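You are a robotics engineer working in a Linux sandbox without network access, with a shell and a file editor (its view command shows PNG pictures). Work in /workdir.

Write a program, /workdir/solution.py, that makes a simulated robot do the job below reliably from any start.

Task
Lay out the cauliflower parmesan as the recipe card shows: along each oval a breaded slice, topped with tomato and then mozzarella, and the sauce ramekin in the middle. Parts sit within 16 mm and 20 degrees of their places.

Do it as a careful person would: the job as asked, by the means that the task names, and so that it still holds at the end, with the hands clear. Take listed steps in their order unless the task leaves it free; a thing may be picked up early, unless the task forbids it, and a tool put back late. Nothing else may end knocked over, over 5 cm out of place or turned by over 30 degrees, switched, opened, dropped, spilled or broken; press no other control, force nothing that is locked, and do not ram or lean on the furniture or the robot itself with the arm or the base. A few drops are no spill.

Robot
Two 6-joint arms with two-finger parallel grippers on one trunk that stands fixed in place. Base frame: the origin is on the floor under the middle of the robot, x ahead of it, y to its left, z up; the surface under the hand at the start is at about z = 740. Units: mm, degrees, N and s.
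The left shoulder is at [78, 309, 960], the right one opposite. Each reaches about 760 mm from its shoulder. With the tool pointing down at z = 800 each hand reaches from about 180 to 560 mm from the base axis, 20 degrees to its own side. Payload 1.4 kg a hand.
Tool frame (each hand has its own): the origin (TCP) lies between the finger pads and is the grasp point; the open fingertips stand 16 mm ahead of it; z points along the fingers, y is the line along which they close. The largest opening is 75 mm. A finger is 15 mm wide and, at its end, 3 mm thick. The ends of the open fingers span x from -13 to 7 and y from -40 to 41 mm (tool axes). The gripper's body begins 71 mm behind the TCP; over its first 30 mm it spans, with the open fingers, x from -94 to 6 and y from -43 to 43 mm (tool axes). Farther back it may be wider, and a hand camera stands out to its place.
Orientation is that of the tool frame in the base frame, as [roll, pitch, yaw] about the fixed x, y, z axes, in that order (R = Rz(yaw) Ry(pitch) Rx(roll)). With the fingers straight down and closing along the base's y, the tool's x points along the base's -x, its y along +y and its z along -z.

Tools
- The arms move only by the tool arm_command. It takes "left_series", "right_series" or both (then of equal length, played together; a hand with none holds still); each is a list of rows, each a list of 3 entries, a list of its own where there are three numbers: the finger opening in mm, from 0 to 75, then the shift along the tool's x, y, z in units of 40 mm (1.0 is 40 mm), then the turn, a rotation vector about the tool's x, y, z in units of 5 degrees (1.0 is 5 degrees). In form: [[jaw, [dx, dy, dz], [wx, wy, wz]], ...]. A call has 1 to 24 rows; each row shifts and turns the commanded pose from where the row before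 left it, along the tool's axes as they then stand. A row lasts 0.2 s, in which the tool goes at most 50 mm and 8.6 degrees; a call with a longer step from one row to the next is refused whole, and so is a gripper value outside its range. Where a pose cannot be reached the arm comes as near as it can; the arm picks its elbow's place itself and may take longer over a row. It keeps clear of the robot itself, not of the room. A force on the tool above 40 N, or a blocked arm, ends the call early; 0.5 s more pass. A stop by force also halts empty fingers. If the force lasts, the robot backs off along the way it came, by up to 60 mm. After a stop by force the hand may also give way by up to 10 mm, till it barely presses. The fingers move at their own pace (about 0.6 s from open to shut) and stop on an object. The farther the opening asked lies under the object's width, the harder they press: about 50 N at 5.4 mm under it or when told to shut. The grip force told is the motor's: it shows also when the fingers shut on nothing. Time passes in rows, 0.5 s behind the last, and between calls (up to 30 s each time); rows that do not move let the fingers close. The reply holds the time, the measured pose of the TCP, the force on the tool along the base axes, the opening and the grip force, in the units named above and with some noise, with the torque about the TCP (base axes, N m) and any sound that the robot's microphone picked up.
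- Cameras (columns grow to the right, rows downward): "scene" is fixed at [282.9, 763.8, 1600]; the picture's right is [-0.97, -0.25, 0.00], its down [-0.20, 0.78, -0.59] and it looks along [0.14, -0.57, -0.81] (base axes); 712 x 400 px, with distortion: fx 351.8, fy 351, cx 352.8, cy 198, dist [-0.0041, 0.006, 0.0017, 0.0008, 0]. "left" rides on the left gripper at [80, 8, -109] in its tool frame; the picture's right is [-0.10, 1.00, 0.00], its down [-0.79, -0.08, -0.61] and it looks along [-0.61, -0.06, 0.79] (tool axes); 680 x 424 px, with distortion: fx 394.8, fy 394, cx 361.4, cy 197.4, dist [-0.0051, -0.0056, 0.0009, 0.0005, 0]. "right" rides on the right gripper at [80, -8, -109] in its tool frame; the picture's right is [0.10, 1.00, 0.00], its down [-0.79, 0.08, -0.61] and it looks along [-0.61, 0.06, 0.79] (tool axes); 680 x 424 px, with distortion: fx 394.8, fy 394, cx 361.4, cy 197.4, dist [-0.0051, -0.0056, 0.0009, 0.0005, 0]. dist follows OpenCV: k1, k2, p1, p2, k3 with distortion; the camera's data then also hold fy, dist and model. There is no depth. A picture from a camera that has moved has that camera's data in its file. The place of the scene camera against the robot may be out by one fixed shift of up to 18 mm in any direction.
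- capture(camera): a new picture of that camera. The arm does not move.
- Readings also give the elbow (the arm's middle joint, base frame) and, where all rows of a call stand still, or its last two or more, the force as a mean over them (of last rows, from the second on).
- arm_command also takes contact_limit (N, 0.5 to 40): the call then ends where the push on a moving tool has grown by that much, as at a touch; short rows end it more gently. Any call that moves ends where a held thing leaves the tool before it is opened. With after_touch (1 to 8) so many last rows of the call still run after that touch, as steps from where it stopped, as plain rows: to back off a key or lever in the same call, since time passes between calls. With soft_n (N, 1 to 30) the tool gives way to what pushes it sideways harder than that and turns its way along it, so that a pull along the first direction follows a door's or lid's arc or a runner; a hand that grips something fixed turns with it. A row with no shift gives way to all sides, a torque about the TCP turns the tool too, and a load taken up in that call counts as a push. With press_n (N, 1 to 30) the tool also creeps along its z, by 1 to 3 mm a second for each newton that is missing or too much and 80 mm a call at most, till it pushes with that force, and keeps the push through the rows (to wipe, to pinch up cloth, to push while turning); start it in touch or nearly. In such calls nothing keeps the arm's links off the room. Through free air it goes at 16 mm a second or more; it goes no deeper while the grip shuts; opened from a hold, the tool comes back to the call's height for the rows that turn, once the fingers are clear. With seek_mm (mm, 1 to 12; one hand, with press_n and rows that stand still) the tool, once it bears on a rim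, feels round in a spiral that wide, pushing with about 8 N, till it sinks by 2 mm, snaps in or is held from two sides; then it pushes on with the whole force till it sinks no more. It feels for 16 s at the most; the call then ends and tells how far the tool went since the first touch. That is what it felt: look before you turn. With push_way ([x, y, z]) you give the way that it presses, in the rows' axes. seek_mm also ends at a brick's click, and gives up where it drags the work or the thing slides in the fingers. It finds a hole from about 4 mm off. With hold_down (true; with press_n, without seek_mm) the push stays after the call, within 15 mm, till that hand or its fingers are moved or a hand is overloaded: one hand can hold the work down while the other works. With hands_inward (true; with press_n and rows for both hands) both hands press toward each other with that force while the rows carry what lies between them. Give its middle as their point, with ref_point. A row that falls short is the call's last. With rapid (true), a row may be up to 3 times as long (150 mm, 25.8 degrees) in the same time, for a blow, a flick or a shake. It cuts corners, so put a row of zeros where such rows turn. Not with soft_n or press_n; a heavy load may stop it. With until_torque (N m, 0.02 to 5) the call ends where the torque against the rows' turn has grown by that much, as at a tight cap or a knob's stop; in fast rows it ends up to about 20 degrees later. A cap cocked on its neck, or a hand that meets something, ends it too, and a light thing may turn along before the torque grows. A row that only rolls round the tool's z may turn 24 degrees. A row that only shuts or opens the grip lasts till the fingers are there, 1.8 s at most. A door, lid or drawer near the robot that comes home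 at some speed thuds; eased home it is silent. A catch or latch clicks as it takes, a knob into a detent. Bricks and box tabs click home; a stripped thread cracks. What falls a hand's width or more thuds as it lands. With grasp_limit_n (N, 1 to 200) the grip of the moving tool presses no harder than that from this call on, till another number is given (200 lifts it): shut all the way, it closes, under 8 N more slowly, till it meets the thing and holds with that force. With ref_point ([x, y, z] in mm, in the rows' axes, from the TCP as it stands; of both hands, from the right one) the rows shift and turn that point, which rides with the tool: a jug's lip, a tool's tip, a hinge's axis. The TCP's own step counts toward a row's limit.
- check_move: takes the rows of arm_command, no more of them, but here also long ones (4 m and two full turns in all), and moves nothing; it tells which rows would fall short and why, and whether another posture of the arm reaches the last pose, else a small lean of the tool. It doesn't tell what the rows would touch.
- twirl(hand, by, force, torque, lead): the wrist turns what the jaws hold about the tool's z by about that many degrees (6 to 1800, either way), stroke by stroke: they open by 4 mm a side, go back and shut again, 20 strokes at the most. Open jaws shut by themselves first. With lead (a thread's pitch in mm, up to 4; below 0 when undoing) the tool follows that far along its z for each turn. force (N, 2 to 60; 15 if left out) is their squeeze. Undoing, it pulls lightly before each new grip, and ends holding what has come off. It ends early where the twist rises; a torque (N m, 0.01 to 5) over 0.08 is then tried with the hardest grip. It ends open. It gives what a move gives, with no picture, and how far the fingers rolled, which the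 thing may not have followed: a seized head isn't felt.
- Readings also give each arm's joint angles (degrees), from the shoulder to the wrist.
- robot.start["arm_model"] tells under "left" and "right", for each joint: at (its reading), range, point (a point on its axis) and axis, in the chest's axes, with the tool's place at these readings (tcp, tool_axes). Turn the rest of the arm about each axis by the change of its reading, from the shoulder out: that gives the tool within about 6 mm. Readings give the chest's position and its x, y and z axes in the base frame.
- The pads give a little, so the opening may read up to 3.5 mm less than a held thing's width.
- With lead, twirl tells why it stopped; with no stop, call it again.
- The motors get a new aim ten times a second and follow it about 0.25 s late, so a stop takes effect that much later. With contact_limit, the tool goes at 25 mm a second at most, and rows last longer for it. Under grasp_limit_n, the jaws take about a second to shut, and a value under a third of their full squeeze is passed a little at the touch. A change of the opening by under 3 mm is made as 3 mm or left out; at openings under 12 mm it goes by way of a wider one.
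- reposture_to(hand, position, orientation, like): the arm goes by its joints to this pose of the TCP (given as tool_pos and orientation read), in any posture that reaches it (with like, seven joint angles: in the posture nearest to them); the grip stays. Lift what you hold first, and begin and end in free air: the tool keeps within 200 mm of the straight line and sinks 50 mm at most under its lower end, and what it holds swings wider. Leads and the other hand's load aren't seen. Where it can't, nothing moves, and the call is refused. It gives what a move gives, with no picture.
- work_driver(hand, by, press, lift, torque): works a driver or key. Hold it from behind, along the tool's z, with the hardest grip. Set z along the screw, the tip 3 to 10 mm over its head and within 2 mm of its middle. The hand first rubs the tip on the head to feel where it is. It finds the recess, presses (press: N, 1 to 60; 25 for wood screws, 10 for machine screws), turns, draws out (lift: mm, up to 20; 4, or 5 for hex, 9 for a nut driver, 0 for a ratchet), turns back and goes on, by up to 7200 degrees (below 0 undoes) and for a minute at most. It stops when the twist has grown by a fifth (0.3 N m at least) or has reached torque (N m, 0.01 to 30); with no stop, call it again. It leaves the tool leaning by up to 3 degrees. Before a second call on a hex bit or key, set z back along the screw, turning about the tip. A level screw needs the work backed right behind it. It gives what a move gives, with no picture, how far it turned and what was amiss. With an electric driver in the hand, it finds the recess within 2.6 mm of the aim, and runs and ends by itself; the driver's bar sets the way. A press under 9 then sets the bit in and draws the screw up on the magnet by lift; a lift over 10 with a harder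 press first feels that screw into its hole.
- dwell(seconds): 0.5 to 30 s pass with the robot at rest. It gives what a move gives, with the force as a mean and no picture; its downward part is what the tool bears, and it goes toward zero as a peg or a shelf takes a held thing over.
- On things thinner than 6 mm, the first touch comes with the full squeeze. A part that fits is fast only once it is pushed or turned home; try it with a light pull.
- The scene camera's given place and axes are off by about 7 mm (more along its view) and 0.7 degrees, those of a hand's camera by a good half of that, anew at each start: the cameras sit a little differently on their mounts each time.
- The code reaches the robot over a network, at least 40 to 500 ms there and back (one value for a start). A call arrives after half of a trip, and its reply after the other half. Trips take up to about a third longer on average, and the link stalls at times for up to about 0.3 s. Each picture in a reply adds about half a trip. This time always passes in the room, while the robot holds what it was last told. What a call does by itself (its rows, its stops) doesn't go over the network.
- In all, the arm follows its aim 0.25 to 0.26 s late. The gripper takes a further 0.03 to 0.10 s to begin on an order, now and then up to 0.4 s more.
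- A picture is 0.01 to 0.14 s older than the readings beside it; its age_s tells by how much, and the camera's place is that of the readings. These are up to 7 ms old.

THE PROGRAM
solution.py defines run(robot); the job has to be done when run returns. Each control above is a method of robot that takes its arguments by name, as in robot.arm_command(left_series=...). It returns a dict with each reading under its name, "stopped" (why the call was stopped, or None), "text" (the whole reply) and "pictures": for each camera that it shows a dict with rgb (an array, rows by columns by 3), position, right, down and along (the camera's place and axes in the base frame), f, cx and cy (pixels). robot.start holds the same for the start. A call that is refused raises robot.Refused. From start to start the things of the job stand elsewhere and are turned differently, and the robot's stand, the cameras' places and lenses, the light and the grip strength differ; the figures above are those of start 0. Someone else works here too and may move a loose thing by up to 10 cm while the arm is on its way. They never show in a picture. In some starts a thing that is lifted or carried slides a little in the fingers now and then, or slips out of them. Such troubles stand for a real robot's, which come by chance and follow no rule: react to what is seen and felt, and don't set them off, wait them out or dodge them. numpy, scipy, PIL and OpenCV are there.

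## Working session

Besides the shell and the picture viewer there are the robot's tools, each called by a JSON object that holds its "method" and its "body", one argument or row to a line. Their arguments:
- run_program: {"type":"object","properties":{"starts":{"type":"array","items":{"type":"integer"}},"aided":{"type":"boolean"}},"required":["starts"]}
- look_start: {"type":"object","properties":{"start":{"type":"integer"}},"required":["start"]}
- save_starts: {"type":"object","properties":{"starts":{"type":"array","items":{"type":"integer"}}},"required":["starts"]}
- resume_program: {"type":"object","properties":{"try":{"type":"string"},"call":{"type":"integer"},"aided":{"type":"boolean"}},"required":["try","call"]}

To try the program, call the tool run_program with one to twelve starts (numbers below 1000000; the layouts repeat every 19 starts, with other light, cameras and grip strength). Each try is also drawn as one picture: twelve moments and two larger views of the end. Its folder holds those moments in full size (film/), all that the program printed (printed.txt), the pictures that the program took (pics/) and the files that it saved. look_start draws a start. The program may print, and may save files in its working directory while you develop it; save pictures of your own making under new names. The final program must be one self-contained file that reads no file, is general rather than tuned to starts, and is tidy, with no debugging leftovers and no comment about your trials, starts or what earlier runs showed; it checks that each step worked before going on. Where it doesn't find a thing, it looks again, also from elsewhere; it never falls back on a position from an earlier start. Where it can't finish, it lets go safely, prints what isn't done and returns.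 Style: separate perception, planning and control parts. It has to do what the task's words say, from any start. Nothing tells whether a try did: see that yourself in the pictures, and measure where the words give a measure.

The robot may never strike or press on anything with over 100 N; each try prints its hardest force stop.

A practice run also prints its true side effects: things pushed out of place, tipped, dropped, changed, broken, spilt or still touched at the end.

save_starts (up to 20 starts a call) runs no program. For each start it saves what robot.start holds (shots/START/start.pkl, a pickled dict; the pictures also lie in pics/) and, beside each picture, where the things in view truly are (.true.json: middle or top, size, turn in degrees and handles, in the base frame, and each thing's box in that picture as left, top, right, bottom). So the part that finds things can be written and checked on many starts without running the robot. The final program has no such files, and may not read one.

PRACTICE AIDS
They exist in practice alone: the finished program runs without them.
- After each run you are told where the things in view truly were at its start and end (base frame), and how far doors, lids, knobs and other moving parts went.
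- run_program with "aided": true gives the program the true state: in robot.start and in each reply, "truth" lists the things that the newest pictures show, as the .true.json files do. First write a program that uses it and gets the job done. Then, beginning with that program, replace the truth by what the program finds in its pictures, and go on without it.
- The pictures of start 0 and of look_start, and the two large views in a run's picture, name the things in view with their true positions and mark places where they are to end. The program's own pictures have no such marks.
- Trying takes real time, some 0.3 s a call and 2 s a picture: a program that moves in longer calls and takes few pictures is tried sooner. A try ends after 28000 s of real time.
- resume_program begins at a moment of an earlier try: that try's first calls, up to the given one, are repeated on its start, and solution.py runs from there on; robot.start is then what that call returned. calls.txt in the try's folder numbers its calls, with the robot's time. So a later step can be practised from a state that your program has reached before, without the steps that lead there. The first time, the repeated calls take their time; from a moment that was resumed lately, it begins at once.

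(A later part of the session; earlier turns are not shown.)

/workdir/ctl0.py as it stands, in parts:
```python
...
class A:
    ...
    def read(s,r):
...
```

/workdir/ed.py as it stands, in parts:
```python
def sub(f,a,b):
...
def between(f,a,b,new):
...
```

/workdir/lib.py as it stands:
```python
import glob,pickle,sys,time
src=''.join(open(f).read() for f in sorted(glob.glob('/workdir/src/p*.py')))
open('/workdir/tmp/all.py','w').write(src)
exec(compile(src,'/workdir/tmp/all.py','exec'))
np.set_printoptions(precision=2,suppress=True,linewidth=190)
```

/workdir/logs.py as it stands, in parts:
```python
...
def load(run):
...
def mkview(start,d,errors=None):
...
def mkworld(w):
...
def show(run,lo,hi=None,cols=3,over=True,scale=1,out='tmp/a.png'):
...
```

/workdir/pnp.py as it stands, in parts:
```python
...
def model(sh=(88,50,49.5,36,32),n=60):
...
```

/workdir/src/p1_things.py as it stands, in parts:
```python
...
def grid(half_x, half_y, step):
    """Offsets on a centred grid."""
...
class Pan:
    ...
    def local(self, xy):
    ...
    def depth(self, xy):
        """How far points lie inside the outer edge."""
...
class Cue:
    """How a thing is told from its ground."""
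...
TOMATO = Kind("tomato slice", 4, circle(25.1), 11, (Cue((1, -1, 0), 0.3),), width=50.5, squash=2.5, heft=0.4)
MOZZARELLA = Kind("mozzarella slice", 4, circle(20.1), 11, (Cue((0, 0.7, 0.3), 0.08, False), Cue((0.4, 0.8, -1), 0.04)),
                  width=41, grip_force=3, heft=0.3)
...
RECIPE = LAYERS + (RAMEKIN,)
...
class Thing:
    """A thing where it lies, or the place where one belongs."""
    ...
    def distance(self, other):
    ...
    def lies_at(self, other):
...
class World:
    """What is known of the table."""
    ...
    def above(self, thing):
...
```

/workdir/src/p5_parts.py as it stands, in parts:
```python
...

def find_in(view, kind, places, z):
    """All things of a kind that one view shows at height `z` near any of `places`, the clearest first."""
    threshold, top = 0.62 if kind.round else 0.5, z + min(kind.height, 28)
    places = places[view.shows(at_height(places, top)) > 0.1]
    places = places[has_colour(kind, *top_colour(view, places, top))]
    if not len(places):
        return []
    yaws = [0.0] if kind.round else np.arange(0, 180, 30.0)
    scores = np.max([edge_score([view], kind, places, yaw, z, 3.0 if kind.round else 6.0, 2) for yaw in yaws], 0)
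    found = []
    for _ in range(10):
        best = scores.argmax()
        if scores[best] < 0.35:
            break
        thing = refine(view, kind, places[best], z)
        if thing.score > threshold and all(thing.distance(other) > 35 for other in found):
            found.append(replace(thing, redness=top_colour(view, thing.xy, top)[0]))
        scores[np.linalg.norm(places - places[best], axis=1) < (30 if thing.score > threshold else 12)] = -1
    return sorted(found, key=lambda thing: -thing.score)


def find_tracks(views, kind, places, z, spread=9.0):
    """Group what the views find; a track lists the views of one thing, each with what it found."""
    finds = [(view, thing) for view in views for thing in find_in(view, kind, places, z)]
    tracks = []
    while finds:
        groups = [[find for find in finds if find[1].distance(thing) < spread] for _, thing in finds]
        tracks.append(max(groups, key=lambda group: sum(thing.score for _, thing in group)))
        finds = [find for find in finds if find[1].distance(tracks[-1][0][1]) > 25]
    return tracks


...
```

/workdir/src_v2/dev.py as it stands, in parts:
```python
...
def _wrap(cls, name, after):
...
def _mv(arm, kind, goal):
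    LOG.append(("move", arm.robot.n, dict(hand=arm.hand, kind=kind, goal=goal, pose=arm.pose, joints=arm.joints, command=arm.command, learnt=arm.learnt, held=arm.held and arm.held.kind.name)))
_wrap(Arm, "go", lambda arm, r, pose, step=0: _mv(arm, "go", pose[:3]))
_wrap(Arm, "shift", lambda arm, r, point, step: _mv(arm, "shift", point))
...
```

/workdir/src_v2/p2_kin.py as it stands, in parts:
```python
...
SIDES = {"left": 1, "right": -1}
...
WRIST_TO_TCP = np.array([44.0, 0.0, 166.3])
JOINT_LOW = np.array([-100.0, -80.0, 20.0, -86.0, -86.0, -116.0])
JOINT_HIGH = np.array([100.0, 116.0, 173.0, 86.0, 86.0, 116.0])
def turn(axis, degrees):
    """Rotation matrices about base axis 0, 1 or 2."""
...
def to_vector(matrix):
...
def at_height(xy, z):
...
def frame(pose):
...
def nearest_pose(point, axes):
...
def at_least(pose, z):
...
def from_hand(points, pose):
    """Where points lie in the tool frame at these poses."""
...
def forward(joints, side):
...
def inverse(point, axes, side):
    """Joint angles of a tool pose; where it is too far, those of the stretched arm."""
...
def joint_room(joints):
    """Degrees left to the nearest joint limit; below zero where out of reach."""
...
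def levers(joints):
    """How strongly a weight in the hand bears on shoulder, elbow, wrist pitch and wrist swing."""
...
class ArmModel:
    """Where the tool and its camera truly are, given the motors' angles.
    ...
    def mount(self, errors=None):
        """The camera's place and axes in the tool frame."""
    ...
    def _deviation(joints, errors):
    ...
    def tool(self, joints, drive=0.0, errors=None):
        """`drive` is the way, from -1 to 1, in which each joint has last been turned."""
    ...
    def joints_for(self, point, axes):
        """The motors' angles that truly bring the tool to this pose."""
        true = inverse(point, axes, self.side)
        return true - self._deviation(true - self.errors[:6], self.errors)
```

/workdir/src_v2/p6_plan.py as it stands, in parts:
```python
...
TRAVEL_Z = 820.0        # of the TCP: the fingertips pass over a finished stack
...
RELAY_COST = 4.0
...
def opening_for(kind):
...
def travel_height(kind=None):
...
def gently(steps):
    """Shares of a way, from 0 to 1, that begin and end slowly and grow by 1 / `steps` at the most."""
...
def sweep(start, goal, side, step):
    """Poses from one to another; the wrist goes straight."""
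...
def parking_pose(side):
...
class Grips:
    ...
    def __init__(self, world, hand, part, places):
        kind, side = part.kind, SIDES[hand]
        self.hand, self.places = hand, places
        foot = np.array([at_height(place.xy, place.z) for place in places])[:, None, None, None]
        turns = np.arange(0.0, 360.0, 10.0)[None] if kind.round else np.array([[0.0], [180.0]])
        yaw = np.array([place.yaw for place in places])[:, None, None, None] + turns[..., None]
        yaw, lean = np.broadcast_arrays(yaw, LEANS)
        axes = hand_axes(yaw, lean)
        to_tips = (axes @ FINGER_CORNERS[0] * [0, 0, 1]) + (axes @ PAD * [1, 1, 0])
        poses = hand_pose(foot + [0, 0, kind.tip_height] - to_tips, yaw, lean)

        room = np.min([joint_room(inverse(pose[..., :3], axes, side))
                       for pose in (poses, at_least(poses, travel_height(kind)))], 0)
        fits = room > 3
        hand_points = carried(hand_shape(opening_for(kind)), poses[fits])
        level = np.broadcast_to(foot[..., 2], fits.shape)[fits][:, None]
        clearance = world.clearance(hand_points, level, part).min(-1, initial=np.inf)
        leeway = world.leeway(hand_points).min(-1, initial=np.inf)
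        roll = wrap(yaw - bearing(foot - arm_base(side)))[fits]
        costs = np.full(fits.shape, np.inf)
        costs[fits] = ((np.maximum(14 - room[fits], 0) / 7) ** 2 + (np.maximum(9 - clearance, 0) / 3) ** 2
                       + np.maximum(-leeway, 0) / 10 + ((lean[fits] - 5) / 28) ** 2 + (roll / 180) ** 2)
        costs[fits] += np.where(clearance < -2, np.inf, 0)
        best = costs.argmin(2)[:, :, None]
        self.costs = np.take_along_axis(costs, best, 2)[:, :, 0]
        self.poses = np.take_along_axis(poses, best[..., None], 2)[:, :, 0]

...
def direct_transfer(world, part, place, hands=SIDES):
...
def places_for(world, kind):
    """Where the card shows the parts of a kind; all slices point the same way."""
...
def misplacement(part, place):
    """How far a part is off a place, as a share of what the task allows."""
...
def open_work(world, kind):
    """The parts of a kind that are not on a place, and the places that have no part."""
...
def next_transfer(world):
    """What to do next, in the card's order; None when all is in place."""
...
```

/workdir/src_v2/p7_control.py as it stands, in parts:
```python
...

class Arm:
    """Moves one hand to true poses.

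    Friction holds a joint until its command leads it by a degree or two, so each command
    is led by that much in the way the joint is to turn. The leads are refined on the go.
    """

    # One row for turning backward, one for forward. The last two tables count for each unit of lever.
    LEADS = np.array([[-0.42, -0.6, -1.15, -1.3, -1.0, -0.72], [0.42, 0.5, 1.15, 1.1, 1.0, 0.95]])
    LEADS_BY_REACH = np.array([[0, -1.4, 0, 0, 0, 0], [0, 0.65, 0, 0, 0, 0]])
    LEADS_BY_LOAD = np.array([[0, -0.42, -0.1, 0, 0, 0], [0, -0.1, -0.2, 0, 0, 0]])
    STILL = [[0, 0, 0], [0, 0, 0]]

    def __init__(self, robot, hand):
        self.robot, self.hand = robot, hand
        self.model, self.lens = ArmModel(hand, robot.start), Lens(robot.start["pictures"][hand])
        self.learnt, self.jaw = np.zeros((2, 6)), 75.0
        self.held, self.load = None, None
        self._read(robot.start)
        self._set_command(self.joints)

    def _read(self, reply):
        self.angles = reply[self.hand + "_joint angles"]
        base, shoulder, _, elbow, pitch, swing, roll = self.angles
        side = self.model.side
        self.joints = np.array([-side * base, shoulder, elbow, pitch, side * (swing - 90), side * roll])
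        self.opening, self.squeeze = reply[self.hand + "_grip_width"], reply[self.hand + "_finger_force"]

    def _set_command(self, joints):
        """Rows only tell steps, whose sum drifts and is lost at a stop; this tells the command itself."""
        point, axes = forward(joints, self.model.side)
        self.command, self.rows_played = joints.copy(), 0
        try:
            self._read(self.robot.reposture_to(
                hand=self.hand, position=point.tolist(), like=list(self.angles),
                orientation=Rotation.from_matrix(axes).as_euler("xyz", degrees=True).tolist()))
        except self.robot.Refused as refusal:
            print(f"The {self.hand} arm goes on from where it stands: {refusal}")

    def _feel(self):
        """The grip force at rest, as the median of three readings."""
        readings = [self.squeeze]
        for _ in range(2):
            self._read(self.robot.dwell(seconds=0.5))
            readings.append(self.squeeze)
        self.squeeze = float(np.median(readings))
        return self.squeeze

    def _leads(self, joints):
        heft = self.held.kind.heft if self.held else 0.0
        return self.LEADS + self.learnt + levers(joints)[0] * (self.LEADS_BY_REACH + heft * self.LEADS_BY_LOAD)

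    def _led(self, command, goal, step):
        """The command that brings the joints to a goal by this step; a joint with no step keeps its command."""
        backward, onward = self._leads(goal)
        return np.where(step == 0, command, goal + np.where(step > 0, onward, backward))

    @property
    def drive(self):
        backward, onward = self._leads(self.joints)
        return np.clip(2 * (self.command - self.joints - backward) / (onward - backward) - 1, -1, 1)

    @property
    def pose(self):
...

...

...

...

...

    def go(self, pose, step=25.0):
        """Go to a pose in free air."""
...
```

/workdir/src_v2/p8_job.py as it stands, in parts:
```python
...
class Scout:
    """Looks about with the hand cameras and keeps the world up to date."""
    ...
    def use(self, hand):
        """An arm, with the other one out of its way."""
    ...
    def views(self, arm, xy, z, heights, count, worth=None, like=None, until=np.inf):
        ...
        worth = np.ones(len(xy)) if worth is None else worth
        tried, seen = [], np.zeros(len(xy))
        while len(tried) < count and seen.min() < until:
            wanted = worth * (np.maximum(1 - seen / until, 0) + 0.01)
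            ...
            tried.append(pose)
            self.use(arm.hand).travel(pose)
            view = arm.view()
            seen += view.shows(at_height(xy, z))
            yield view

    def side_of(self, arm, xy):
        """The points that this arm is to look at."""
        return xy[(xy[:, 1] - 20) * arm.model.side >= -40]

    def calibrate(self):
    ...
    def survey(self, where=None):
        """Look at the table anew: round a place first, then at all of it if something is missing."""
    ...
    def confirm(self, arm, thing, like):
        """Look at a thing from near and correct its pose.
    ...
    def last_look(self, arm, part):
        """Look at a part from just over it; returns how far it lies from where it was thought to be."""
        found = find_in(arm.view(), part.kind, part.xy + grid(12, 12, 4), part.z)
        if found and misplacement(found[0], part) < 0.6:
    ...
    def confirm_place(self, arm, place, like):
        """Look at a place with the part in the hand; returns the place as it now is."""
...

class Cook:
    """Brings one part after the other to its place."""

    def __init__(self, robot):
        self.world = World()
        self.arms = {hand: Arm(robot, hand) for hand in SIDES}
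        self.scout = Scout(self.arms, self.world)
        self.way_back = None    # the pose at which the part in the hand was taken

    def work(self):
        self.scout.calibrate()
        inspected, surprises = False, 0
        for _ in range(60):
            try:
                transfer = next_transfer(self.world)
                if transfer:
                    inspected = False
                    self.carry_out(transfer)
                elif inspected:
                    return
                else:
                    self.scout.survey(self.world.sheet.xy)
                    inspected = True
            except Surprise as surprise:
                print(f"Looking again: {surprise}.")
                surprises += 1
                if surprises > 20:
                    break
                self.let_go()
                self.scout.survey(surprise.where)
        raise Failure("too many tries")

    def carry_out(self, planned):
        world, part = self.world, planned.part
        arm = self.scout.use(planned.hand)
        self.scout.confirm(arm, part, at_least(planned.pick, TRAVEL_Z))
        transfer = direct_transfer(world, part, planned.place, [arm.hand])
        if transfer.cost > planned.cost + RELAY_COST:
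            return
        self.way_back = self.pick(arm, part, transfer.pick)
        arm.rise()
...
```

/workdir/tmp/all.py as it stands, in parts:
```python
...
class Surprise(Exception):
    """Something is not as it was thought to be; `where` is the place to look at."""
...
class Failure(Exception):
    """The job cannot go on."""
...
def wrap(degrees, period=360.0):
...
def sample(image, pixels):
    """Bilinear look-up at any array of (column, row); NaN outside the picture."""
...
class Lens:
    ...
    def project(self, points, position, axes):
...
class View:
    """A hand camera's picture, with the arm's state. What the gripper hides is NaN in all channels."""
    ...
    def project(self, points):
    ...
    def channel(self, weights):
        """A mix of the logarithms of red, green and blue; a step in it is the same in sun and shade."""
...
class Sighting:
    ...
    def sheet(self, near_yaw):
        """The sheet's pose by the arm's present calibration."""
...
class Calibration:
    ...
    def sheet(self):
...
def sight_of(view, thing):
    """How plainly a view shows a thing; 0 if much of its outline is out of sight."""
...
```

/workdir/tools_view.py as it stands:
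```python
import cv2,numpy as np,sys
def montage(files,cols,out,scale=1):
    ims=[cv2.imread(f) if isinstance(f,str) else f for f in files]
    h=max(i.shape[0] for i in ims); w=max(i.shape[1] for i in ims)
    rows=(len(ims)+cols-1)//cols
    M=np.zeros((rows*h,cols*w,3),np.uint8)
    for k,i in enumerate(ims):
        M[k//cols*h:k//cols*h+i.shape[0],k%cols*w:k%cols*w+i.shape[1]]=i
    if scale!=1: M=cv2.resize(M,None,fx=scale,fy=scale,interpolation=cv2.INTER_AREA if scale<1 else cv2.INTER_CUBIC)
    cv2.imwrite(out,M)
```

```bash
cd /workdir && python - <<'E'
from ed import *
sub('p1_things.py','Cue((0.4, 0.8, -1), 0.04)','Cue((0.5, 0.5, -1), 0.04)')
sub('p2_kin.py','JOINT_LOW = np.array([-100.0, -80.0, 20.0,','JOINT_LOW = np.array([-100.0, -80.0, 26.0,')
sub('p2_kin.py','''        return true - self._deviation(true - self.errors[:6], self.errors)
''','''        return true - self._deviation(true - self.errors[:6], self.errors)

    def shifted(self, joints, way):
        """The motors' angles that shift the TCP a short way; only base, shoulder and wrist pitch turn."""
        free, goal = np.eye(6)[[0, 1, 3]], self.tool(joints)[0] + way
        for _ in range(4):
            here = self.tool(joints)[0]
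            slopes = self.tool(joints + free)[0] - here
            joints = joints + np.linalg.solve(slopes @ slopes.T + 0.1 * np.eye(3), slopes @ (goal - here)) @ free
        return joints
''')
sub('p6_plan.py','''        room = np.min([joint_room(inverse(pose[..., :3], axes, side))
                       for pose in (poses, at_least(poses, travel_height(kind)))], 0)
''','''        low, high = (inverse(pose[..., :3], axes, side) for pose in (poses, at_least(poses, travel_height(kind))))
        high[..., ELBOW] = low[..., ELBOW]
        room = np.minimum(joint_room(low), joint_room(high))
''')
sub('p2_kin.py','''JOINT_LOW =''','''ELBOW = 2
JOINT_LOW =''')
sub('p5_parts.py','''def find_in(view, kind, places, z):''','''def find_in(view, kind, places, z, leniency=0.0):''')
sub('p5_parts.py','''threshold, top = 0.62 if kind.round else 0.5, z''','''threshold, top = (0.62 if kind.round else 0.5) - leniency, z''')
sub('p5_parts.py','''def find_tracks(''','''def shows_tomato_held(view):
    """Whether the middle of where the load should be is red."""
    middle = view.load.mean(0)
    pixels = view.lens.project(middle + 0.4 * (view.load - middle), *view.model.mount())
    return np.nanmedian(sample(view.logs[..., 0] - view.logs[..., 1], pixels)) > 0.5


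def find_tracks(''')
between('p7_control.py','class Arm:',None,'''class Arm:
    """Moves one hand to true poses.

    Friction holds a joint until its command leads it by a degree or two, so each command
    is led by that much in the way the joint is to turn. The leads are refined on the go.
    The elbow is the jerkiest joint; it rests while the hand is near the things.
    """

    # One row for turning backward, one for forward. The last two tables count for each unit of lever.
    LEADS = np.array([[-0.42, -0.6, -1.15, -1.3, -1.0, -0.72], [0.42, 0.5, 1.15, 1.1, 1.0, 0.95]])
    LEADS_BY_REACH = np.array([[0, -1.4, 0, 0, 0, 0], [0, 0.65, 0, 0, 0, 0]])
    LEADS_BY_LOAD = np.array([[0, -0.42, -0.1, 0, 0, 0], [0, -0.1, -0.2, 0, 0, 0]])

    def __init__(self, robot, hand):
        self.robot, self.hand, self.partner = robot, hand, None
        self.model, self.lens = ArmModel(hand, robot.start), Lens(robot.start["pictures"][hand])
        self.learnt, self.jaw = np.zeros((2, 6)), 75.0
        self.held, self.load = None, None
        self.halt(robot.start)

    def _read(self, reply):
        self.angles = reply[self.hand + "_joint angles"]
        base, shoulder, _, elbow, pitch, swing, roll = self.angles
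        side = self.model.side
        self.joints = np.array([-side * base, shoulder, elbow, pitch, side * (swing - 90), side * roll])
        self.opening, self.squeeze = reply[self.hand + "_grip_width"], reply[self.hand + "_finger_force"]

    def halt(self, reply):
        """After a stop of either arm, the command is about where the arm stands."""
        self._read(reply)
        self.command, self.rows_played = self.joints, np.inf

    def _tell_command(self):
        """Rows only tell steps, whose sum drifts; this tells the command itself."""
        point, axes = forward(self.command, self.model.side)
        self.rows_played = 0
        try:
            self._read(self.robot.reposture_to(
                hand=self.hand, position=point.tolist(), like=list(self.angles),
                orientation=Rotation.from_matrix(axes).as_euler("xyz", degrees=True).tolist()))
        except self.robot.Refused as refusal:
            print(f"The {self.hand} arm goes on from where it stands: {refusal}")

    def _leads(self, joints):
        heft = self.held.kind.heft if self.held else 0.0
        return self.LEADS + self.learnt + levers(joints)[0] * (self.LEADS_BY_REACH + heft * self.LEADS_BY_LOAD)

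    def _led(self, command, goal, step):
        """The command that brings the joints to a goal by this step; a joint with no step keeps its command."""
        backward, onward = self._leads(goal)
        return np.where(step == 0, command, goal + np.where(step > 0, onward, backward))

    @property
    def drive(self):
        backward, onward = self._leads(self.joints)
        return np.clip(2 * (self.command - self.joints - backward) / (onward - backward) - 1, -1, 1)

    @property
    def pose(self):
        return nearest_pose(*self.model.tool(self.joints, self.drive))

    def holds(self, doubt=False):
        """Whether the part is in the hand. The force on a soft one is too small to be sure of, so it is looked at."""
        if self.held is None:
            return False
        kind = self.held.kind
        if doubt or self.squeeze < 0.8:
            if kind.squash:
                return shows_tomato_held(self.view())
            self._read(self.robot.dwell(seconds=1.5))
        return self.opening > 0.6 * kind.width and self.squeeze > 0.6

    def _rows(self, start, goal):
        """The rows that take the command from one set of joint angles to another."""
        (point, axes), (next_point, next_axes) = (forward(joints, self.model.side) for joints in (start, goal))
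        shift, spin = axes.T @ (next_point - point), to_vector(axes.T @ next_axes)
        if np.linalg.norm(shift) > 48 or np.linalg.norm(spin) > 8.3:
            return self._rows(start, (start + goal) / 2) + self._rows((start + goal) / 2, goal)
        return [[self.jaw, (shift / 40).tolist(), (spin / 5).tolist()]]

    def _play(self, rows, command, rest=2, **options):
        """Play rows that end at `command`, and some that rest; False if they were cut short and may be tried again."""
        rows, done = rows + [[self.jaw, [0, 0, 0], [0, 0, 0]]] * rest, True
        self.command, self.rows_played = command, self.rows_played + len(rows)
        while rows and done:
            reply = self.robot.arm_command(**{self.hand + "_series": rows[:24]}, **options)
            self._read(reply)
            rows, stopped = rows[24:], reply["stopped"]
            done = not stopped and not any("out of reach" in key for key in reply)
        if not done:
            self.halt(reply)
            if stopped:
                self.partner.halt(reply)
            else:
                self._tell_command()
        if stopped and "left the tool" not in stopped:
            raise Surprise(f"the {self.hand} arm was stopped: {stopped}", self.pose[:2])
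        if self.held and not self.holds(doubt=bool(stopped)):
            slipped, self.held, self.load = self.held, None, None
            raise Surprise(f"a {slipped.kind.name} slipped out", self.pose[:2])
        return done

    def _follow(self, goals, learn):
        """Pass through these joint angles and come to rest at the last."""
        rows, joints, command, run = [], self.joints, self.command, np.zeros(6)
        elbow_rests = (goals[:, ELBOW] == joints[ELBOW]).all()
        for goal in np.clip(goals, JOINT_LOW - ELBOW_SLACK, JOINT_HIGH):
            step = np.where(np.abs(goal - joints) > 0.08, goal - joints, 0.0)
            led = self._led(command, goal, step)
            if elbow_rests:
                led[ELBOW] = joints[ELBOW] + self._leads(goal)[:, ELBOW].mean()
            rows += self._rows(command, led)
            joints, command, run = joints + step, led, np.where(step * run < 0, 0, run) + step
        done = self._play(rows, command)
        if done and learn:
            miss = np.where(np.abs(run) > 1.5, np.clip(joints - self.joints, -0.5, 0.5), 0)
            self.learnt = np.clip(self.learnt + 0.25 * miss * [run < 0, run > 0], -0.6, 0.6)
        return done

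    def shift(self, point, step):
        """Go straight to a point near by."""
        for _ in range(3):
            way = point - self.pose[:3]
            goals = [self.model.shifted(self.joints, share * way) for share in gently(np.linalg.norm(way) / step)[1:]]
            if self._follow(np.array(goals), learn=way[2] > 0):
                return

    def nudge(self, gap):
        """Close a small gap; a joint that is already led the right way just gets the step added."""
        step = self.model.shifted(self.joints, gap) - self.joints
        step[np.abs(step) < 0.08] = 0
        command = np.where(np.sign(step) * self.drive > 0.6, self.command + step,
                           self._led(self.command, self.joints + step, step))
        command = np.clip(command, JOINT_LOW - ELBOW_SLACK - 1.5, JOINT_HIGH + 1.5)
        self._play(self._rows(self.command, command), command)

    def rise(self):
        safe = travel_height(self.held and self.held.kind)
        if self.pose[2] < safe - 8:
            self.shift(at_least(self.pose, safe)[:3], 10.0)

    def travel(self, pose):
        """Go to a pose in free air. For a lower pose, go over it, with the elbow as it is to be down there."""
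        self.rise()
        if self.rows_played > 120 and not self.held:
            self._tell_command()
        over = at_least(pose, travel_height(self.held and self.held.kind))
        end = self.model.shifted(self.model.joints_for(*frame(pose)), over[:3] - pose[:3])
        for _ in range(3):
            poses = sweep(self.pose, over, self.model.side, 20.0 if self.held else 30.0)
            goals = self.model.joints_for(*frame(poses))
            goals += np.linspace(self.joints - goals[0], end - goals[-1], len(goals))
            if self._follow(goals[1:], learn=True):
                return
        raise Surprise(f"the {self.hand} hand cannot reach its goal", pose[:2])

    def line_up(self, point):
        """Come down to a point in free air, closely on the plumb line."""
        if self.pose[2] > point[2] + 8:
            self.shift(point, 10.0)
        for _ in range(3):
            gap = point - self.pose[:3]
            if np.linalg.norm(gap[:2]) < 2.5:
                break
            self.nudge(np.r_[gap[:2], max(gap[2] - 3, 0)])

    def set_down(self, point):
        """Come down the last bit, where the hand may touch; returns the gap that is left."""
        self.shift(point, 4.0)
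        for _ in range(2):
            gap = point - self.pose[:3]
            if gap[2] < -8 or (gap[2] > -1.5 and np.linalg.norm(gap[:2]) < 3.5):
                break
            self.nudge(np.clip(gap, -4, [4, 4, 0]))
        return point - self.pose[:3]

    def open(self, opening):
        self.held, self.load = None, None
        for _ in range(3):
            if opening != self.jaw or self.opening < opening - 5:
                self.jaw = opening
                self._play([], self.command)

    def grip(self, part):
        """A firm part is gripped by force. A soft one is gripped by width: the force limit acts too late for it."""
        kind = part.kind
        if kind.squash:
            for self.jaw in (kind.width - kind.squash + np.array([9.0, 5.0, 0.0])).tolist():
                self._play([], self.command, grasp_limit_n=200)
            # A stop may have left the fingers' aim where they stand; this is too near to both aims to move them.
            self.jaw = (self.jaw + min(self.opening, self.jaw + 2)) / 2
            self._play([], self.command)
        else:
            self.jaw = 0.0
            self._play([], self.command, rest=3, grasp_limit_n=kind.grip_force)
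        self.held = part
        middle = at_height(part.xy, part.z + kind.height / 2)
        self.load = from_hand(middle + 1.15 * (part.body - middle), self.pose)
        if not self.holds():
            self.held, self.load = None, None
            raise Surprise(f"the fingers did not close on a {kind.name}", part.xy)

    def view(self):
        picture = self.robot.capture(camera=self.hand)["pictures"][self.hand]
        return View(picture, self.model, self.drive, self.opening, self.load)

    def park(self):
        pose = parking_pose(self.model.side)
        if np.linalg.norm(self.pose[:3] - pose[:3]) > 40:
            self.travel(pose)
''')
s=open('src/p7_control.py').read().replace('JOINT_LOW - ELBOW_SLACK','JOINT_LOW'); open('src/p7_control.py','w').write(s)

sub('p8_job.py','''            self.use(arm.hand).travel(pose)
            view = arm.view()
''','''            try:
                self.use(arm.hand).travel(pose)
            except Surprise as surprise:
                if holding:
                    raise
                print(f"Trying another viewpoint: {surprise}.")
                continue
            view = arm.view()
''')
sub('p8_job.py','''        tried, seen = [], np.zeros(len(xy))
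''','''        tried, seen, holding = [], np.zeros(len(xy)), arm.held is not None
''')
sub('p8_job.py','part.xy + grid(12, 12, 4), part.z)','part.xy + grid(12, 12, 4), part.z, leniency=0.15)')
between('p8_job.py','class Cook:',None,'''class Cook:
    """Brings one part after the other to its place."""

    def __init__(self, robot):
        self.world = World()
        left, right = (Arm(robot, hand) for hand in SIDES)
        left.partner, right.partner = right, left
        self.arms = {"left": left, "right": right}
        self.scout = Scout(self.arms, self.world)
        self.way_back = None    # the pose at which the part in the hand was taken

    def work(self):
        self.scout.calibrate()
        inspected, surprises, pending = False, 0, None
        for _ in range(80):
            try:
                if pending:
                    self.let_go()
                    self.scout.survey(pending.where)
                    pending = None
                transfer = next_transfer(self.world)
                if transfer:
                    inspected = False
                    self.carry_out(transfer)
                elif inspected:
                    return
                else:
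                    self.scout.survey(self.world.sheet.xy)
                    inspected = True
            except Surprise as surprise:
                print(f"Looking again: {surprise}.")
                pending, surprises = surprise, surprises + 1
                if surprises > 20:
                    break
        raise Failure("too many tries")

    def carry_out(self, planned):
        world, part = self.world, planned.part
        arm = self.scout.use(planned.hand)
        self.scout.confirm(arm, part, at_least(planned.pick, TRAVEL_Z))
        transfer = direct_transfer(world, part, planned.place, [arm.hand])
        if transfer.cost > planned.cost + RELAY_COST:
            return
        self.way_back = self.pick(arm, part, transfer.pick)
        arm.rise()
        place = self.scout.confirm_place(arm, transfer.place, at_least(transfer.put, TRAVEL_Z))
        put = transfer.put + np.r_[place.xy - transfer.place.xy, self.way_back[2] - transfer.pick[2],
                                   place.yaw - transfer.place.yaw, 0]
        self.put(arm, place, put)
        part.tries += any(misplacement(place, own) < 1 for own in places_for(world, part.kind))
        self.scout.confirm(arm, part, at_least(put, TRAVEL_Z))

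    def pick(self, arm, part, pose):
        """Grip a part; returns the pose at which the hand has it."""
        arm.open(opening_for(part.kind))
        arm.travel(pose)
        hover = np.array([0, 0, part.kind.height + 10])
        arm.line_up(pose[:3] + hover)
        offset = self.scout.last_look(arm, part)
        part.xy, pose = part.xy + offset, pose + np.r_[offset, 0, 0, 0]
        arm.line_up(pose[:3] + hover)
        gap = arm.set_down(pose[:3])
        if np.linalg.norm(gap) > 6:
            raise Surprise(f"the fingers do not get down beside a {part.kind.name}", part.xy)
        arm.grip(part)
        self.world.things.remove(part)
        return pose - [0, 0, gap[2], 0, 0]

    def put(self, arm, place, pose):
        part = arm.held
        arm.travel(pose)
        arm.line_up(pose[:3] + [0, 0, 16])
        arm.set_down(pose[:3] - [0, 0, 0.5])
        part.lies_at(place)
        self.world.things.append(part)
        arm.open(opening_for(part.kind))
        arm.rise()

    def let_go(self):
        """Empty the hands and lift them; a part that is still held goes back where it was taken."""
        for arm in self.arms.values():
            if arm.held:
                self.put(arm, arm.held, self.way_back)
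            elif arm.jaw < opening_for(MOZZARELLA):
                arm.open(75.0)
            arm.rise()

    def finish(self):
        """Take the hands clear and tell what is left undone."""
        for _ in range(3):
            try:
                self.let_go()
                for arm in self.arms.values():
                    arm.park()
                break
            except Surprise as surprise:
                print(f"The hands are not clear yet: {surprise}.")
        undone = [f"{len(places)} x {kind.name}" for kind in RECIPE
                  for places in [open_work(self.world, kind)[1] if self.world.sheet else range(kind.count)] if places]
        print("Not in place: " + ", ".join(undone) + "." if undone else "All parts are in place.")


def run(robot):
    cook = Cook(robot)
    try:
        cook.work()
    except (Failure, Surprise, robot.Refused) as trouble:
        print(f"Stopping: {trouble}.")
    cook.finish()
''')
sub('dev.py','''_wrap(Arm, "go", lambda arm, r, pose, step=0: _mv(arm, "go", pose[:3]))''','''_wrap(Arm, "travel", lambda arm, r, pose: _mv(arm, "go", at_least(pose, travel_height(arm.held and arm.held.kind))[:3]))''')
E
python build.py dev; (python t7.py 0 1 2 3 4 5 6 7 8 9 > tmp/p1.txt & python t7.py 10 11 12 13 14 15 16 17 18 > tmp/p2.txt; wait); cat tmp/p1.txt tmp/p2.txt | cut -c1-230; grep -v "^   #" runs/012_start3/trace.txt | head -30 | cut -c1-250
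```

```text
1862 lines
0 13 2 1s bL5:0 bL0:0 bL15:1 bL5:5* bL15:1 tR20:1 tL25:1 tL30:2 tR40:3 mL15:0 mR20:1 mR40:3 mL40:3 sL25:1 [0, 0, 0, 0]
1 13 2 2s bL5:0 bL0:0 bL5:0 bL5:5* bL5:0 tL5:0 tR15:0 tR5:0 tL10:0 mL5:0 mR5:0 mR15:0 mL15:0 sL5:0 [0, 0, 0, 0]
2 13 2 1s bL15:0 bL10:0 bL5:0 bL40:4 tL15:0 tL10:0 tR35:2 tL35:2 mL5:0 mL25:1 mL25:1 mR35:2 sL35:2 [0, 0, 0, 0]
3 13 2 1s bL5:0 bL5:0 bL5:0 bL10:0 tR10:0 tR5:0 tR25:1 tL35:2 mR5:0 mR10:0 mL20:1 mR25:1 sL10:0 [0, 0, 0, 0]
4 13 2 1s bL5:0 bL5:0 bL25:1 bL0:2 tR5:0 tR25:1 tR25:1 tL30:2 mR5:0 mL20:1 mR25:1 mR25:2 sL15:0 [0, 0, 0, 0]
5 14 1 4s bL5:0 bL5:0 bL0:1 bL5:5* bL5:0 tL5:0 tR15:1 tL5:1 tR35:10 mL5:0 mL15:0 mL15:1 mR35:10 sL5:0 [0, 0, 0, 0]
6 13 2 1s bL5:0 bL15:0 bL0:2 bL5:5* bL15:1 tL20:1 tL10:0 tR20:1 tR35:2 mL5:0 mR20:1 mL25:1 mL30:2 sL20:1 [0, 0, 0, 0]
7 13 2 2s bL5:0 bL20:1 bL5:5* bL5:0 bL5:5* bL15:1 tL15:0 tL10:0 tR30:2 tL35:2 mL5:0 mL25:1 mL25:1 mR30:2 sL25:1 [0, 0, 0, 0]
8 13 2 1s bL5:0 bL5:0 bL15:1 bL5:0 tL10:0 tL5:0 tR30:2 tL30:2 mL5:0 mL15:0 mL20:1 mR30:2 sL20:1 [0, 0, 0, 0]
9 13 2 2s bL10:0 bL10:0 bL0:1 bL5:5* bL5:0 tL15:0 tR10:0 tL15:0 tR30:2 mL5:0 mR10:0 mL25:1 mR30:2 sL5:0 [0, 0, 0, 0]
10 14 1 4s bL5:0 bL5:0 bL5:1 bL5:0 tR5:0 tR5:0 tL10:0 tR35:5 mR5:0 mR5:0 mL5:0 mR35:4 sL5:0 [0, 0, 0, 0]
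11 13 2 1s bL5:0 bL5:0 bL5:0 bL5:0 tR10:0 tL5:0 tR20:1 tL5:0 mR10:0 mL5:0 mR20:1 mL15:0 sL5:0 [0, 0, 0, 0]
12 13 2 1s bL5:0 bL5:0 bL5:0 bL5:0 tR15:0 tR5:0 tL5:0 tL5:0 mR5:0 mL5:0 mR15:0 mL15:0 sL5:0 [0, 0, 0, 0]
13 13 2 1s bL5:0 bL0:1 bL0:1 bL30:2 tR15:0 tL30:2 tL30:2 tR35:2 mR15:0 mL15:0 mR35:2 mR35:2 sL15:0 [0, 0, 0, 0]
14 14 1 5s bL5:0 bL5:0 bL5:0 bL10:0 tL10:0 tR35:4 tL35:5 tR45:16 mL5:0 mL20:1 mL35:4 mR45:15 sL10:0 [0, 0, 0, 0]
15 13 2 1s bL5:0 bL5:0 bL5:0 bL5:1 tR10:0 tR5:0 tL10:0 tL15:0 mR10:0 mR5:0 mL5:0 mL25:1 sL5:0 [0, 0, 0, 0]
16 13 2 3s bL5:0 bL5:0 bL0:1 bL35:3 tR25:1 tL25:1 tL20:1 tR45:4 mL10:0 mR25:1 mL35:2 mL35:2 sL15:0 [0, 0, 0, 0]
17 13 2 1s bL5:0 bL5:0 bL5:0 bL10:0 tR15:0 tR5:0 tR25:1 tL25:2 mR5:0 mR15:0 mL15:0 mR25:1 sL20:1 [0, 0, 0, 0]
18 13 2 1s bL5:0 bL5:0 bL5:0 bL20:1 tR5:0 tR20:1 tL25:1 tL25:1 mR5:0 mL15:0 mR20:1 mR35:2 sL5:0 [0, 0, 0, 0]
   sighting left 232 0.92 0 [440.2  85.  -97.4]
   sighting right 233 0.94 0 [435.9  82.9 -96.7]
   sheet [434.9  81.3] -96.9 trays [(array([464.8, 406.8]), -8), (array([ 430. , -270.2]), 0)]
   s(555,331,744)0.79 b(354,360,744,80,r0.32)0.86 b(369,479,744,-95,r0.31)0.84 b(453,345,744,-101,r0.31)0.75 b(469,464,744,85,r0.31)0.74 u(571,441,744,-87,r0.12)0.62 t(431,-343,744)0.90 t(331,-270,744)0.88 t(531,-270,744)0.87 t(431,-197,744)0.83 m(33
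   calibrated #123 [-1.5 -0.7 -0.2 -0.7  2.   1.8  0.8  3.3  2.8 -0.5 -0.2 -0.3  0.6  0.2  1.5  0.3] cpu 15
   calibrated #123 [-1.4 -0.2  0.1  1.9  0.4 -0.8 -4.9  2.5  4.5  0.6 -0.   0.   0.4  0.1  1.8  0.9] cpu 15
#123 left breaded slice [469.3 463.8] -> [495.2 162.6] cost 0.3
#148 left breaded slice [369.2 475.3] -> [394.8 175.3] cost 0.4
#168 left breaded slice [390.  153.4] -> [396.  175.9] cost 0.6
#188 left breaded slice [453.6 344.4] -> [374.3   0. ] cost 0.5
#208 left breaded slice [355.9 360.7] -> [472.  -14.1] cost 0.4
#228 right tomato slice [ 530.9 -269.9] -> [471.9 -13.2] cost 0.1
#263 right tomato slice [ 428.8 -342.8] -> [373.5   0.2] cost 0.1
#292 right tomato slice [ 329.2 -270.1] -> [395.3 174.4] cost 1.0
Looking again: the fingers did not close on a tomato slice.
#308 survey [ 331.1 -269.1]
   sheet [434.3  81. ] -97.0 trays [(array([464.8, 407.3]), -8), (array([ 431.4, -273.7]), 0)]
   s(555,331,744)0.79 u(571,441,744,-87,r0.12)0.62 t(333,-272,744)0.88 t(432,-200,744)0.83 m(332,-200,744)0.93 m(431,-274,744)0.93 m(529,-343,744)0.91 m(332,-346,744)0.81 b(495,162,744,-96,r0.31)0.74 b(398,178,744,82,r0.31)0.84 b(375,-2,744,-98,r0.31
#321 right tomato slice [ 333.2 -272.3] -> [395.3 174.4] cost 1.0
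Looking again: a tomato slice does not lie between the fingers.
#330 survey [ 331.3 -269.1]
   sheet [434.3  81. ] -97.0 trays [(array([464.8, 407.3]), -8), (array([ 431., -273.]), 0)]
   s(555,331,744)0.79 u(571,441,744,-87,r0.12)0.62 t(333,-272,744)0.88 t(432,-200,744)0.83 m(332,-200,744)0.93 m(431,-274,744)0.93 m(527,-340,744)0.91 m(333,-346,744)0.81 b(495,162,744,-96,r0.31)0.74 b(398,178,744,82,r0.31)0.84 b(375,-2,744,-98,r0.31
#343 right tomato slice [ 333.3 -271.8] -> [395.3 174.4] cost 1.0
#371 left tomato slice [ 430.7 -196.8] -> [495.6 163. ] cost 2.3
Looking again: the fingers do not get down beside a tomato slice.
#391 survey [ 430.1 -203.8]
   sheet [435.   81.9] -97.2 trays [(array([464.8, 407.3]), -8), (array([ 431.9, -273.9]), 0)]
   s(555,331,744)0.79 u(571,441,744,-87,r0.12)0.62 t(432,-200,744)0.83 m(333,-199,744)0.93 m(432,-273,744)0.93 m(531,-345,744)0.91 m(330,-350,744)0.81 b(496,162,744,-96,r0.31)0.74 b(399,179,744,82,r0.31)0.84 b(375,-1,744,-98,r0.31)0.75 b(473,-13,744,
#404 left tomato slice [ 432.4 -200.1] -> [495.6 163. ] cost 2.3
```

```bash
cd /workdir && sed -n '/^#148/,/^#188/p' runs/012_start3/trace.txt | cut -c1-200; python - <<'E'
from logs import *
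start,L=load('012_start3')
for l in L:
    if l[0]=='view' and 120<l[1]<190: print(l[1],[(t['centre'][:2],t['yaw']) for t in l[2]['truth'] if t['name'][:5]=='bread'])
show('012_start3',148,187,cols=3,scale=.7)
E
```

```text
#148 left breaded slice [369.2 475.3] -> [394.8 175.3] cost 0.4
   #151 confirm [1. 3.] 1.8 views 1
   #154 look [ 0.5 -1. ]
   #155 down [370.7 475.8 763.5] gap [ 0.9 -0.5  0.9] w 73.7 0.1
   #156 grip 52.6 3.6
   #160 place [ 1.3 -0.6] -0.0 views 1
   #163 down [395.9 173.3 762.1] gap [-0.3  0.3 -0. ] w 52.6 3.8
   #168 confirm [ -6.1 -21.3] 175.0 views 1
#168 left breaded slice [390.  153.4] -> [396.  175.9] cost 0.6
   #170 confirm [ 5.  22.6] -177.0 views 1
   #173 look [-0.5  0. ]
   #174 down [394.3 174.6 763.5] gap [-0.7  0.3 -0.6] w 74.5 0.0
   #175 grip 51.9 6.2
   #180 place [-0.4 -0.7] 0.1 views 1
   #183 down [395.8 176.7 763.6] gap [-1.6 -0.7  0.2] w 51.9 6.2
   #188 confirm [2.9 3.4] -1.0 views 1
#188 left breaded slice [453.6 344.4] -> [374.3   0. ] cost 0.5
123 [([366.0, 479.0], -93.0), ([351.0, 362.0], 80.0), ([466.0, 467.0], 87.0), ([450.0, 350.0], -100.0)]
127 [([366.0, 479.0], -93.0), ([351.0, 362.0], 80.0), ([466.0, 467.0], 87.0), ([450.0, 350.0], -100.0)]
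132 [([366.0, 479.0], -93.0), ([351.0, 362.0], 80.0), ([466.0, 467.0], 87.0), ([450.0, 350.0], -100.0)]
140 [([366.0, 479.0], -93.0), ([351.0, 362.0], 80.0), ([441.0, 220.0], -115.0), ([450.0, 350.0], -100.0)]
148 [([366.0, 479.0], -93.0), ([351.0, 362.0], 80.0), ([494.0, 168.0], -97.0), ([450.0, 350.0], -100.0)]
151 [([366.0, 479.0], -93.0), ([351.0, 362.0], 80.0), ([494.0, 168.0], -97.0), ([450.0, 350.0], -100.0)]
154 [([366.0, 479.0], -93.0), ([351.0, 362.0], 80.0), ([494.0, 168.0], -97.0), ([450.0, 350.0], -100.0)]
160 [([421.0, 96.0], -153.0), ([351.0, 362.0], 80.0), ([494.0, 168.0], -97.0), ([450.0, 350.0], -100.0)]
168 [([394.0, 181.0], -99.0), ([351.0, 362.0], 80.0), ([494.0, 168.0], -97.0), ([450.0, 350.0], -100.0)]
170 [([394.0, 181.0], -99.0), ([351.0, 362.0], 80.0), ([494.0, 168.0], -97.0), ([450.0, 350.0], -100.0)]
173 [([394.0, 181.0], -99.0), ([351.0, 362.0], 80.0), ([494.0, 168.0], -97.0), ([450.0, 350.0], -100.0)]
180 [([328.0, 244.0], 72.0), ([351.0, 362.0], 80.0), ([494.0, 168.0], -97.0), ([450.0, 350.0], -100.0)]
188 [([397.0, 182.0], 83.0), ([351.0, 362.0], 80.0), ([494.0, 168.0], -97.0), ([450.0, 350.0], -100.0)]
8 views
```

View /workdir/tmp/a.png

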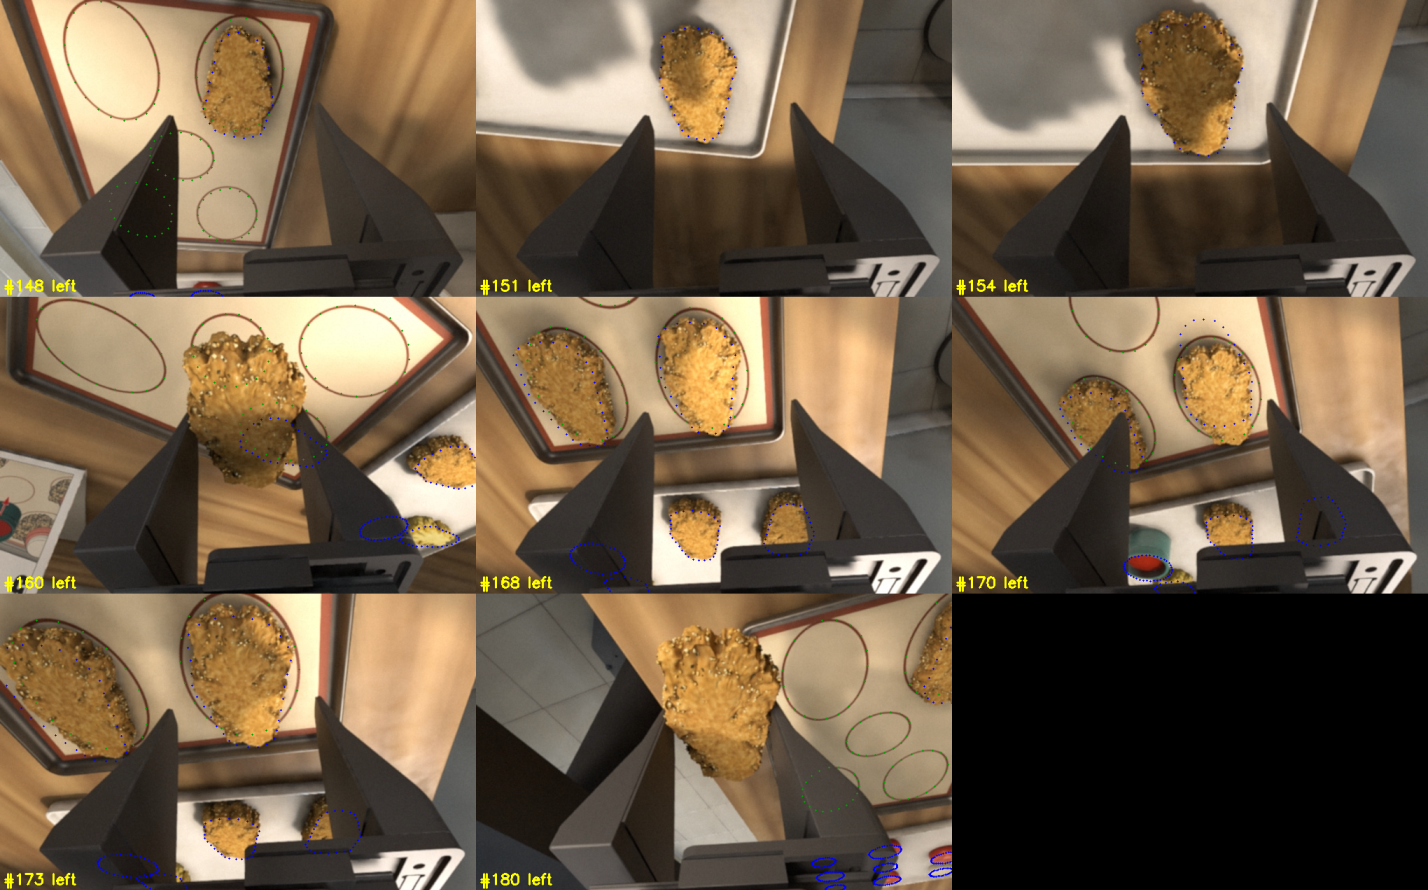

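```bash
cd /workdir && cat > t23.py <<'E'
from logs import *
from multiprocessing import Pool
D=[]
for run in ['010_start0','012_start1','012_start2','012_start3','012_start4']:
    start,L=load(run); 
    for l in L:
        if l[0]!='view' or l[2]['load'] is not None or l[2]['pose'][2]>900 or l[2]['world']['sheet'] is None: continue
        v=mkview(start,l[2]); W=mkworld(l[2]['world'])
        TS=[t for t in l[2]['truth'] if t['name'][:5]=='lined']
        if not TS: continue
        S=Pan(SHEET_SIZE,np.array(TS[0]['centre'][:2]),W.sheet.yaw+wrap(TS[0]['yaw']-W.sheet.yaw,180))
        for t in l[2]['truth']:
            if t['name'][:5]=='bread' and S.depth(np.array(t['centre'][:2]))>0:
                th=Thing(SLICE,W.sheet.place(S.local(np.array(t['centre'][:2]))),t['yaw']-S.yaw+W.sheet.yaw)
                if sight_of(v,th)>.4 and not W.above(th): D.append((run[-1],l[1],v,th))
print(len(D))
def ev(i):
    r,n,v,th=D[i]; o=[]
    for cues in C:
        object.__setattr__(SLICE,'cues',cues)
        F=find_in(v,SLICE,th.xy+grid(28,28,4),744.)
        f=F[0] if F else None
        o.append((f.distance(th),abs(wrap(f.yaw-th.yaw)),f.score) if f else (99,0,0))
    return o
C=[(Cue((.6,.4,-1),.25),),(Cue((.6,.4,-1),.15),),(Cue((.3,.3,-1),.25),),(Cue((0,0,-1),.3),),(Cue((1,0,-1),.25),),(Cue((.6,0,-1),.3),)]
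if __name__=='__main__':
  R=np.array(Pool(2).map(ev,range(len(D))))
  for k,c in enumerate(C):
    r=R[:,k]; print(c[0].channel,c[0].contrast,'miss',(r[:,0]==99).sum(),'far',((r[:,0]>9)&(r[:,0]<99)).sum(),'flip',(r[:,1]>90).sum(),'dist',np.percentile(r[:,0],[50,90]),'yaw',np.percentile(np.minimum(r[:,1],180-r[:,1]),[50,90,100]),'score',np.percentile(r[:,2],[0,10,50]))
  ims=[]
  for i in np.argsort(R[:,0,2])[:6]:
    r,n,v,th=D[i]; c=v.project(at_height(th.xy,th.top)).round().astype(int)
    for im in (v.rgb[...,::-1],cv2.cvtColor(np.uint8(np.clip(np.nan_to_num(v.channel((.6,.4,-1)))*170,0,255)),cv2.COLOR_GRAY2BGR)):
        ims.append(cv2.copyMakeBorder(im,110,110,110,110,0)[c[1]:c[1]+220,c[0]:c[0]+220].copy())
    print(r,n,R[i,0])
  montage(ims,6,'tmp/a.png',1)
E
time python t23.py
```

```text
56
(0.6, 0.4, -1) 0.25 miss 1 far 1 flip 1 dist [1.8  4.67] yaw [1.71 2.89 7.02] score [0.   0.7  0.82]
(0.6, 0.4, -1) 0.15 miss 0 far 1 flip 0 dist [1.9  4.89] yaw [ 1.67  3.42 76.17] score [0.61 0.8  0.93]
(0.3, 0.3, -1) 0.25 miss 0 far 4 flip 3 dist [2.06 6.1 ] yaw [ 1.71  5.41 60.95] score [0.52 0.6  0.75]
(0, 0, -1) 0.3 miss 1 far 16 flip 7 dist [ 3.1  23.25] yaw [ 3.02 20.01 88.05] score [0.   0.53 0.66]
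(1, 0, -1) 0.25 miss 0 far 2 flip 1 dist [1.8  4.51] yaw [ 1.41  3.21 76.17] score [0.52 0.73 0.85]
(0.6, 0, -1) 0.3 miss 0 far 3 flip 2 dist [2.06 6.1 ] yaw [ 1.27  4.   60.95] score [0.52 0.59 0.72]
4 302 [99.  0.  0.]
2 164 [6.1  1.77 0.55]
3 168 [6.5  7.02 0.58]
2 145 [6.96 4.73 0.59]
2 164 [ 26.74 174.77   0.63]
0 338 [0.5  2.57 0.69]
real	0m26.069s
user	0m47.892s
sys	0m0.691s
```

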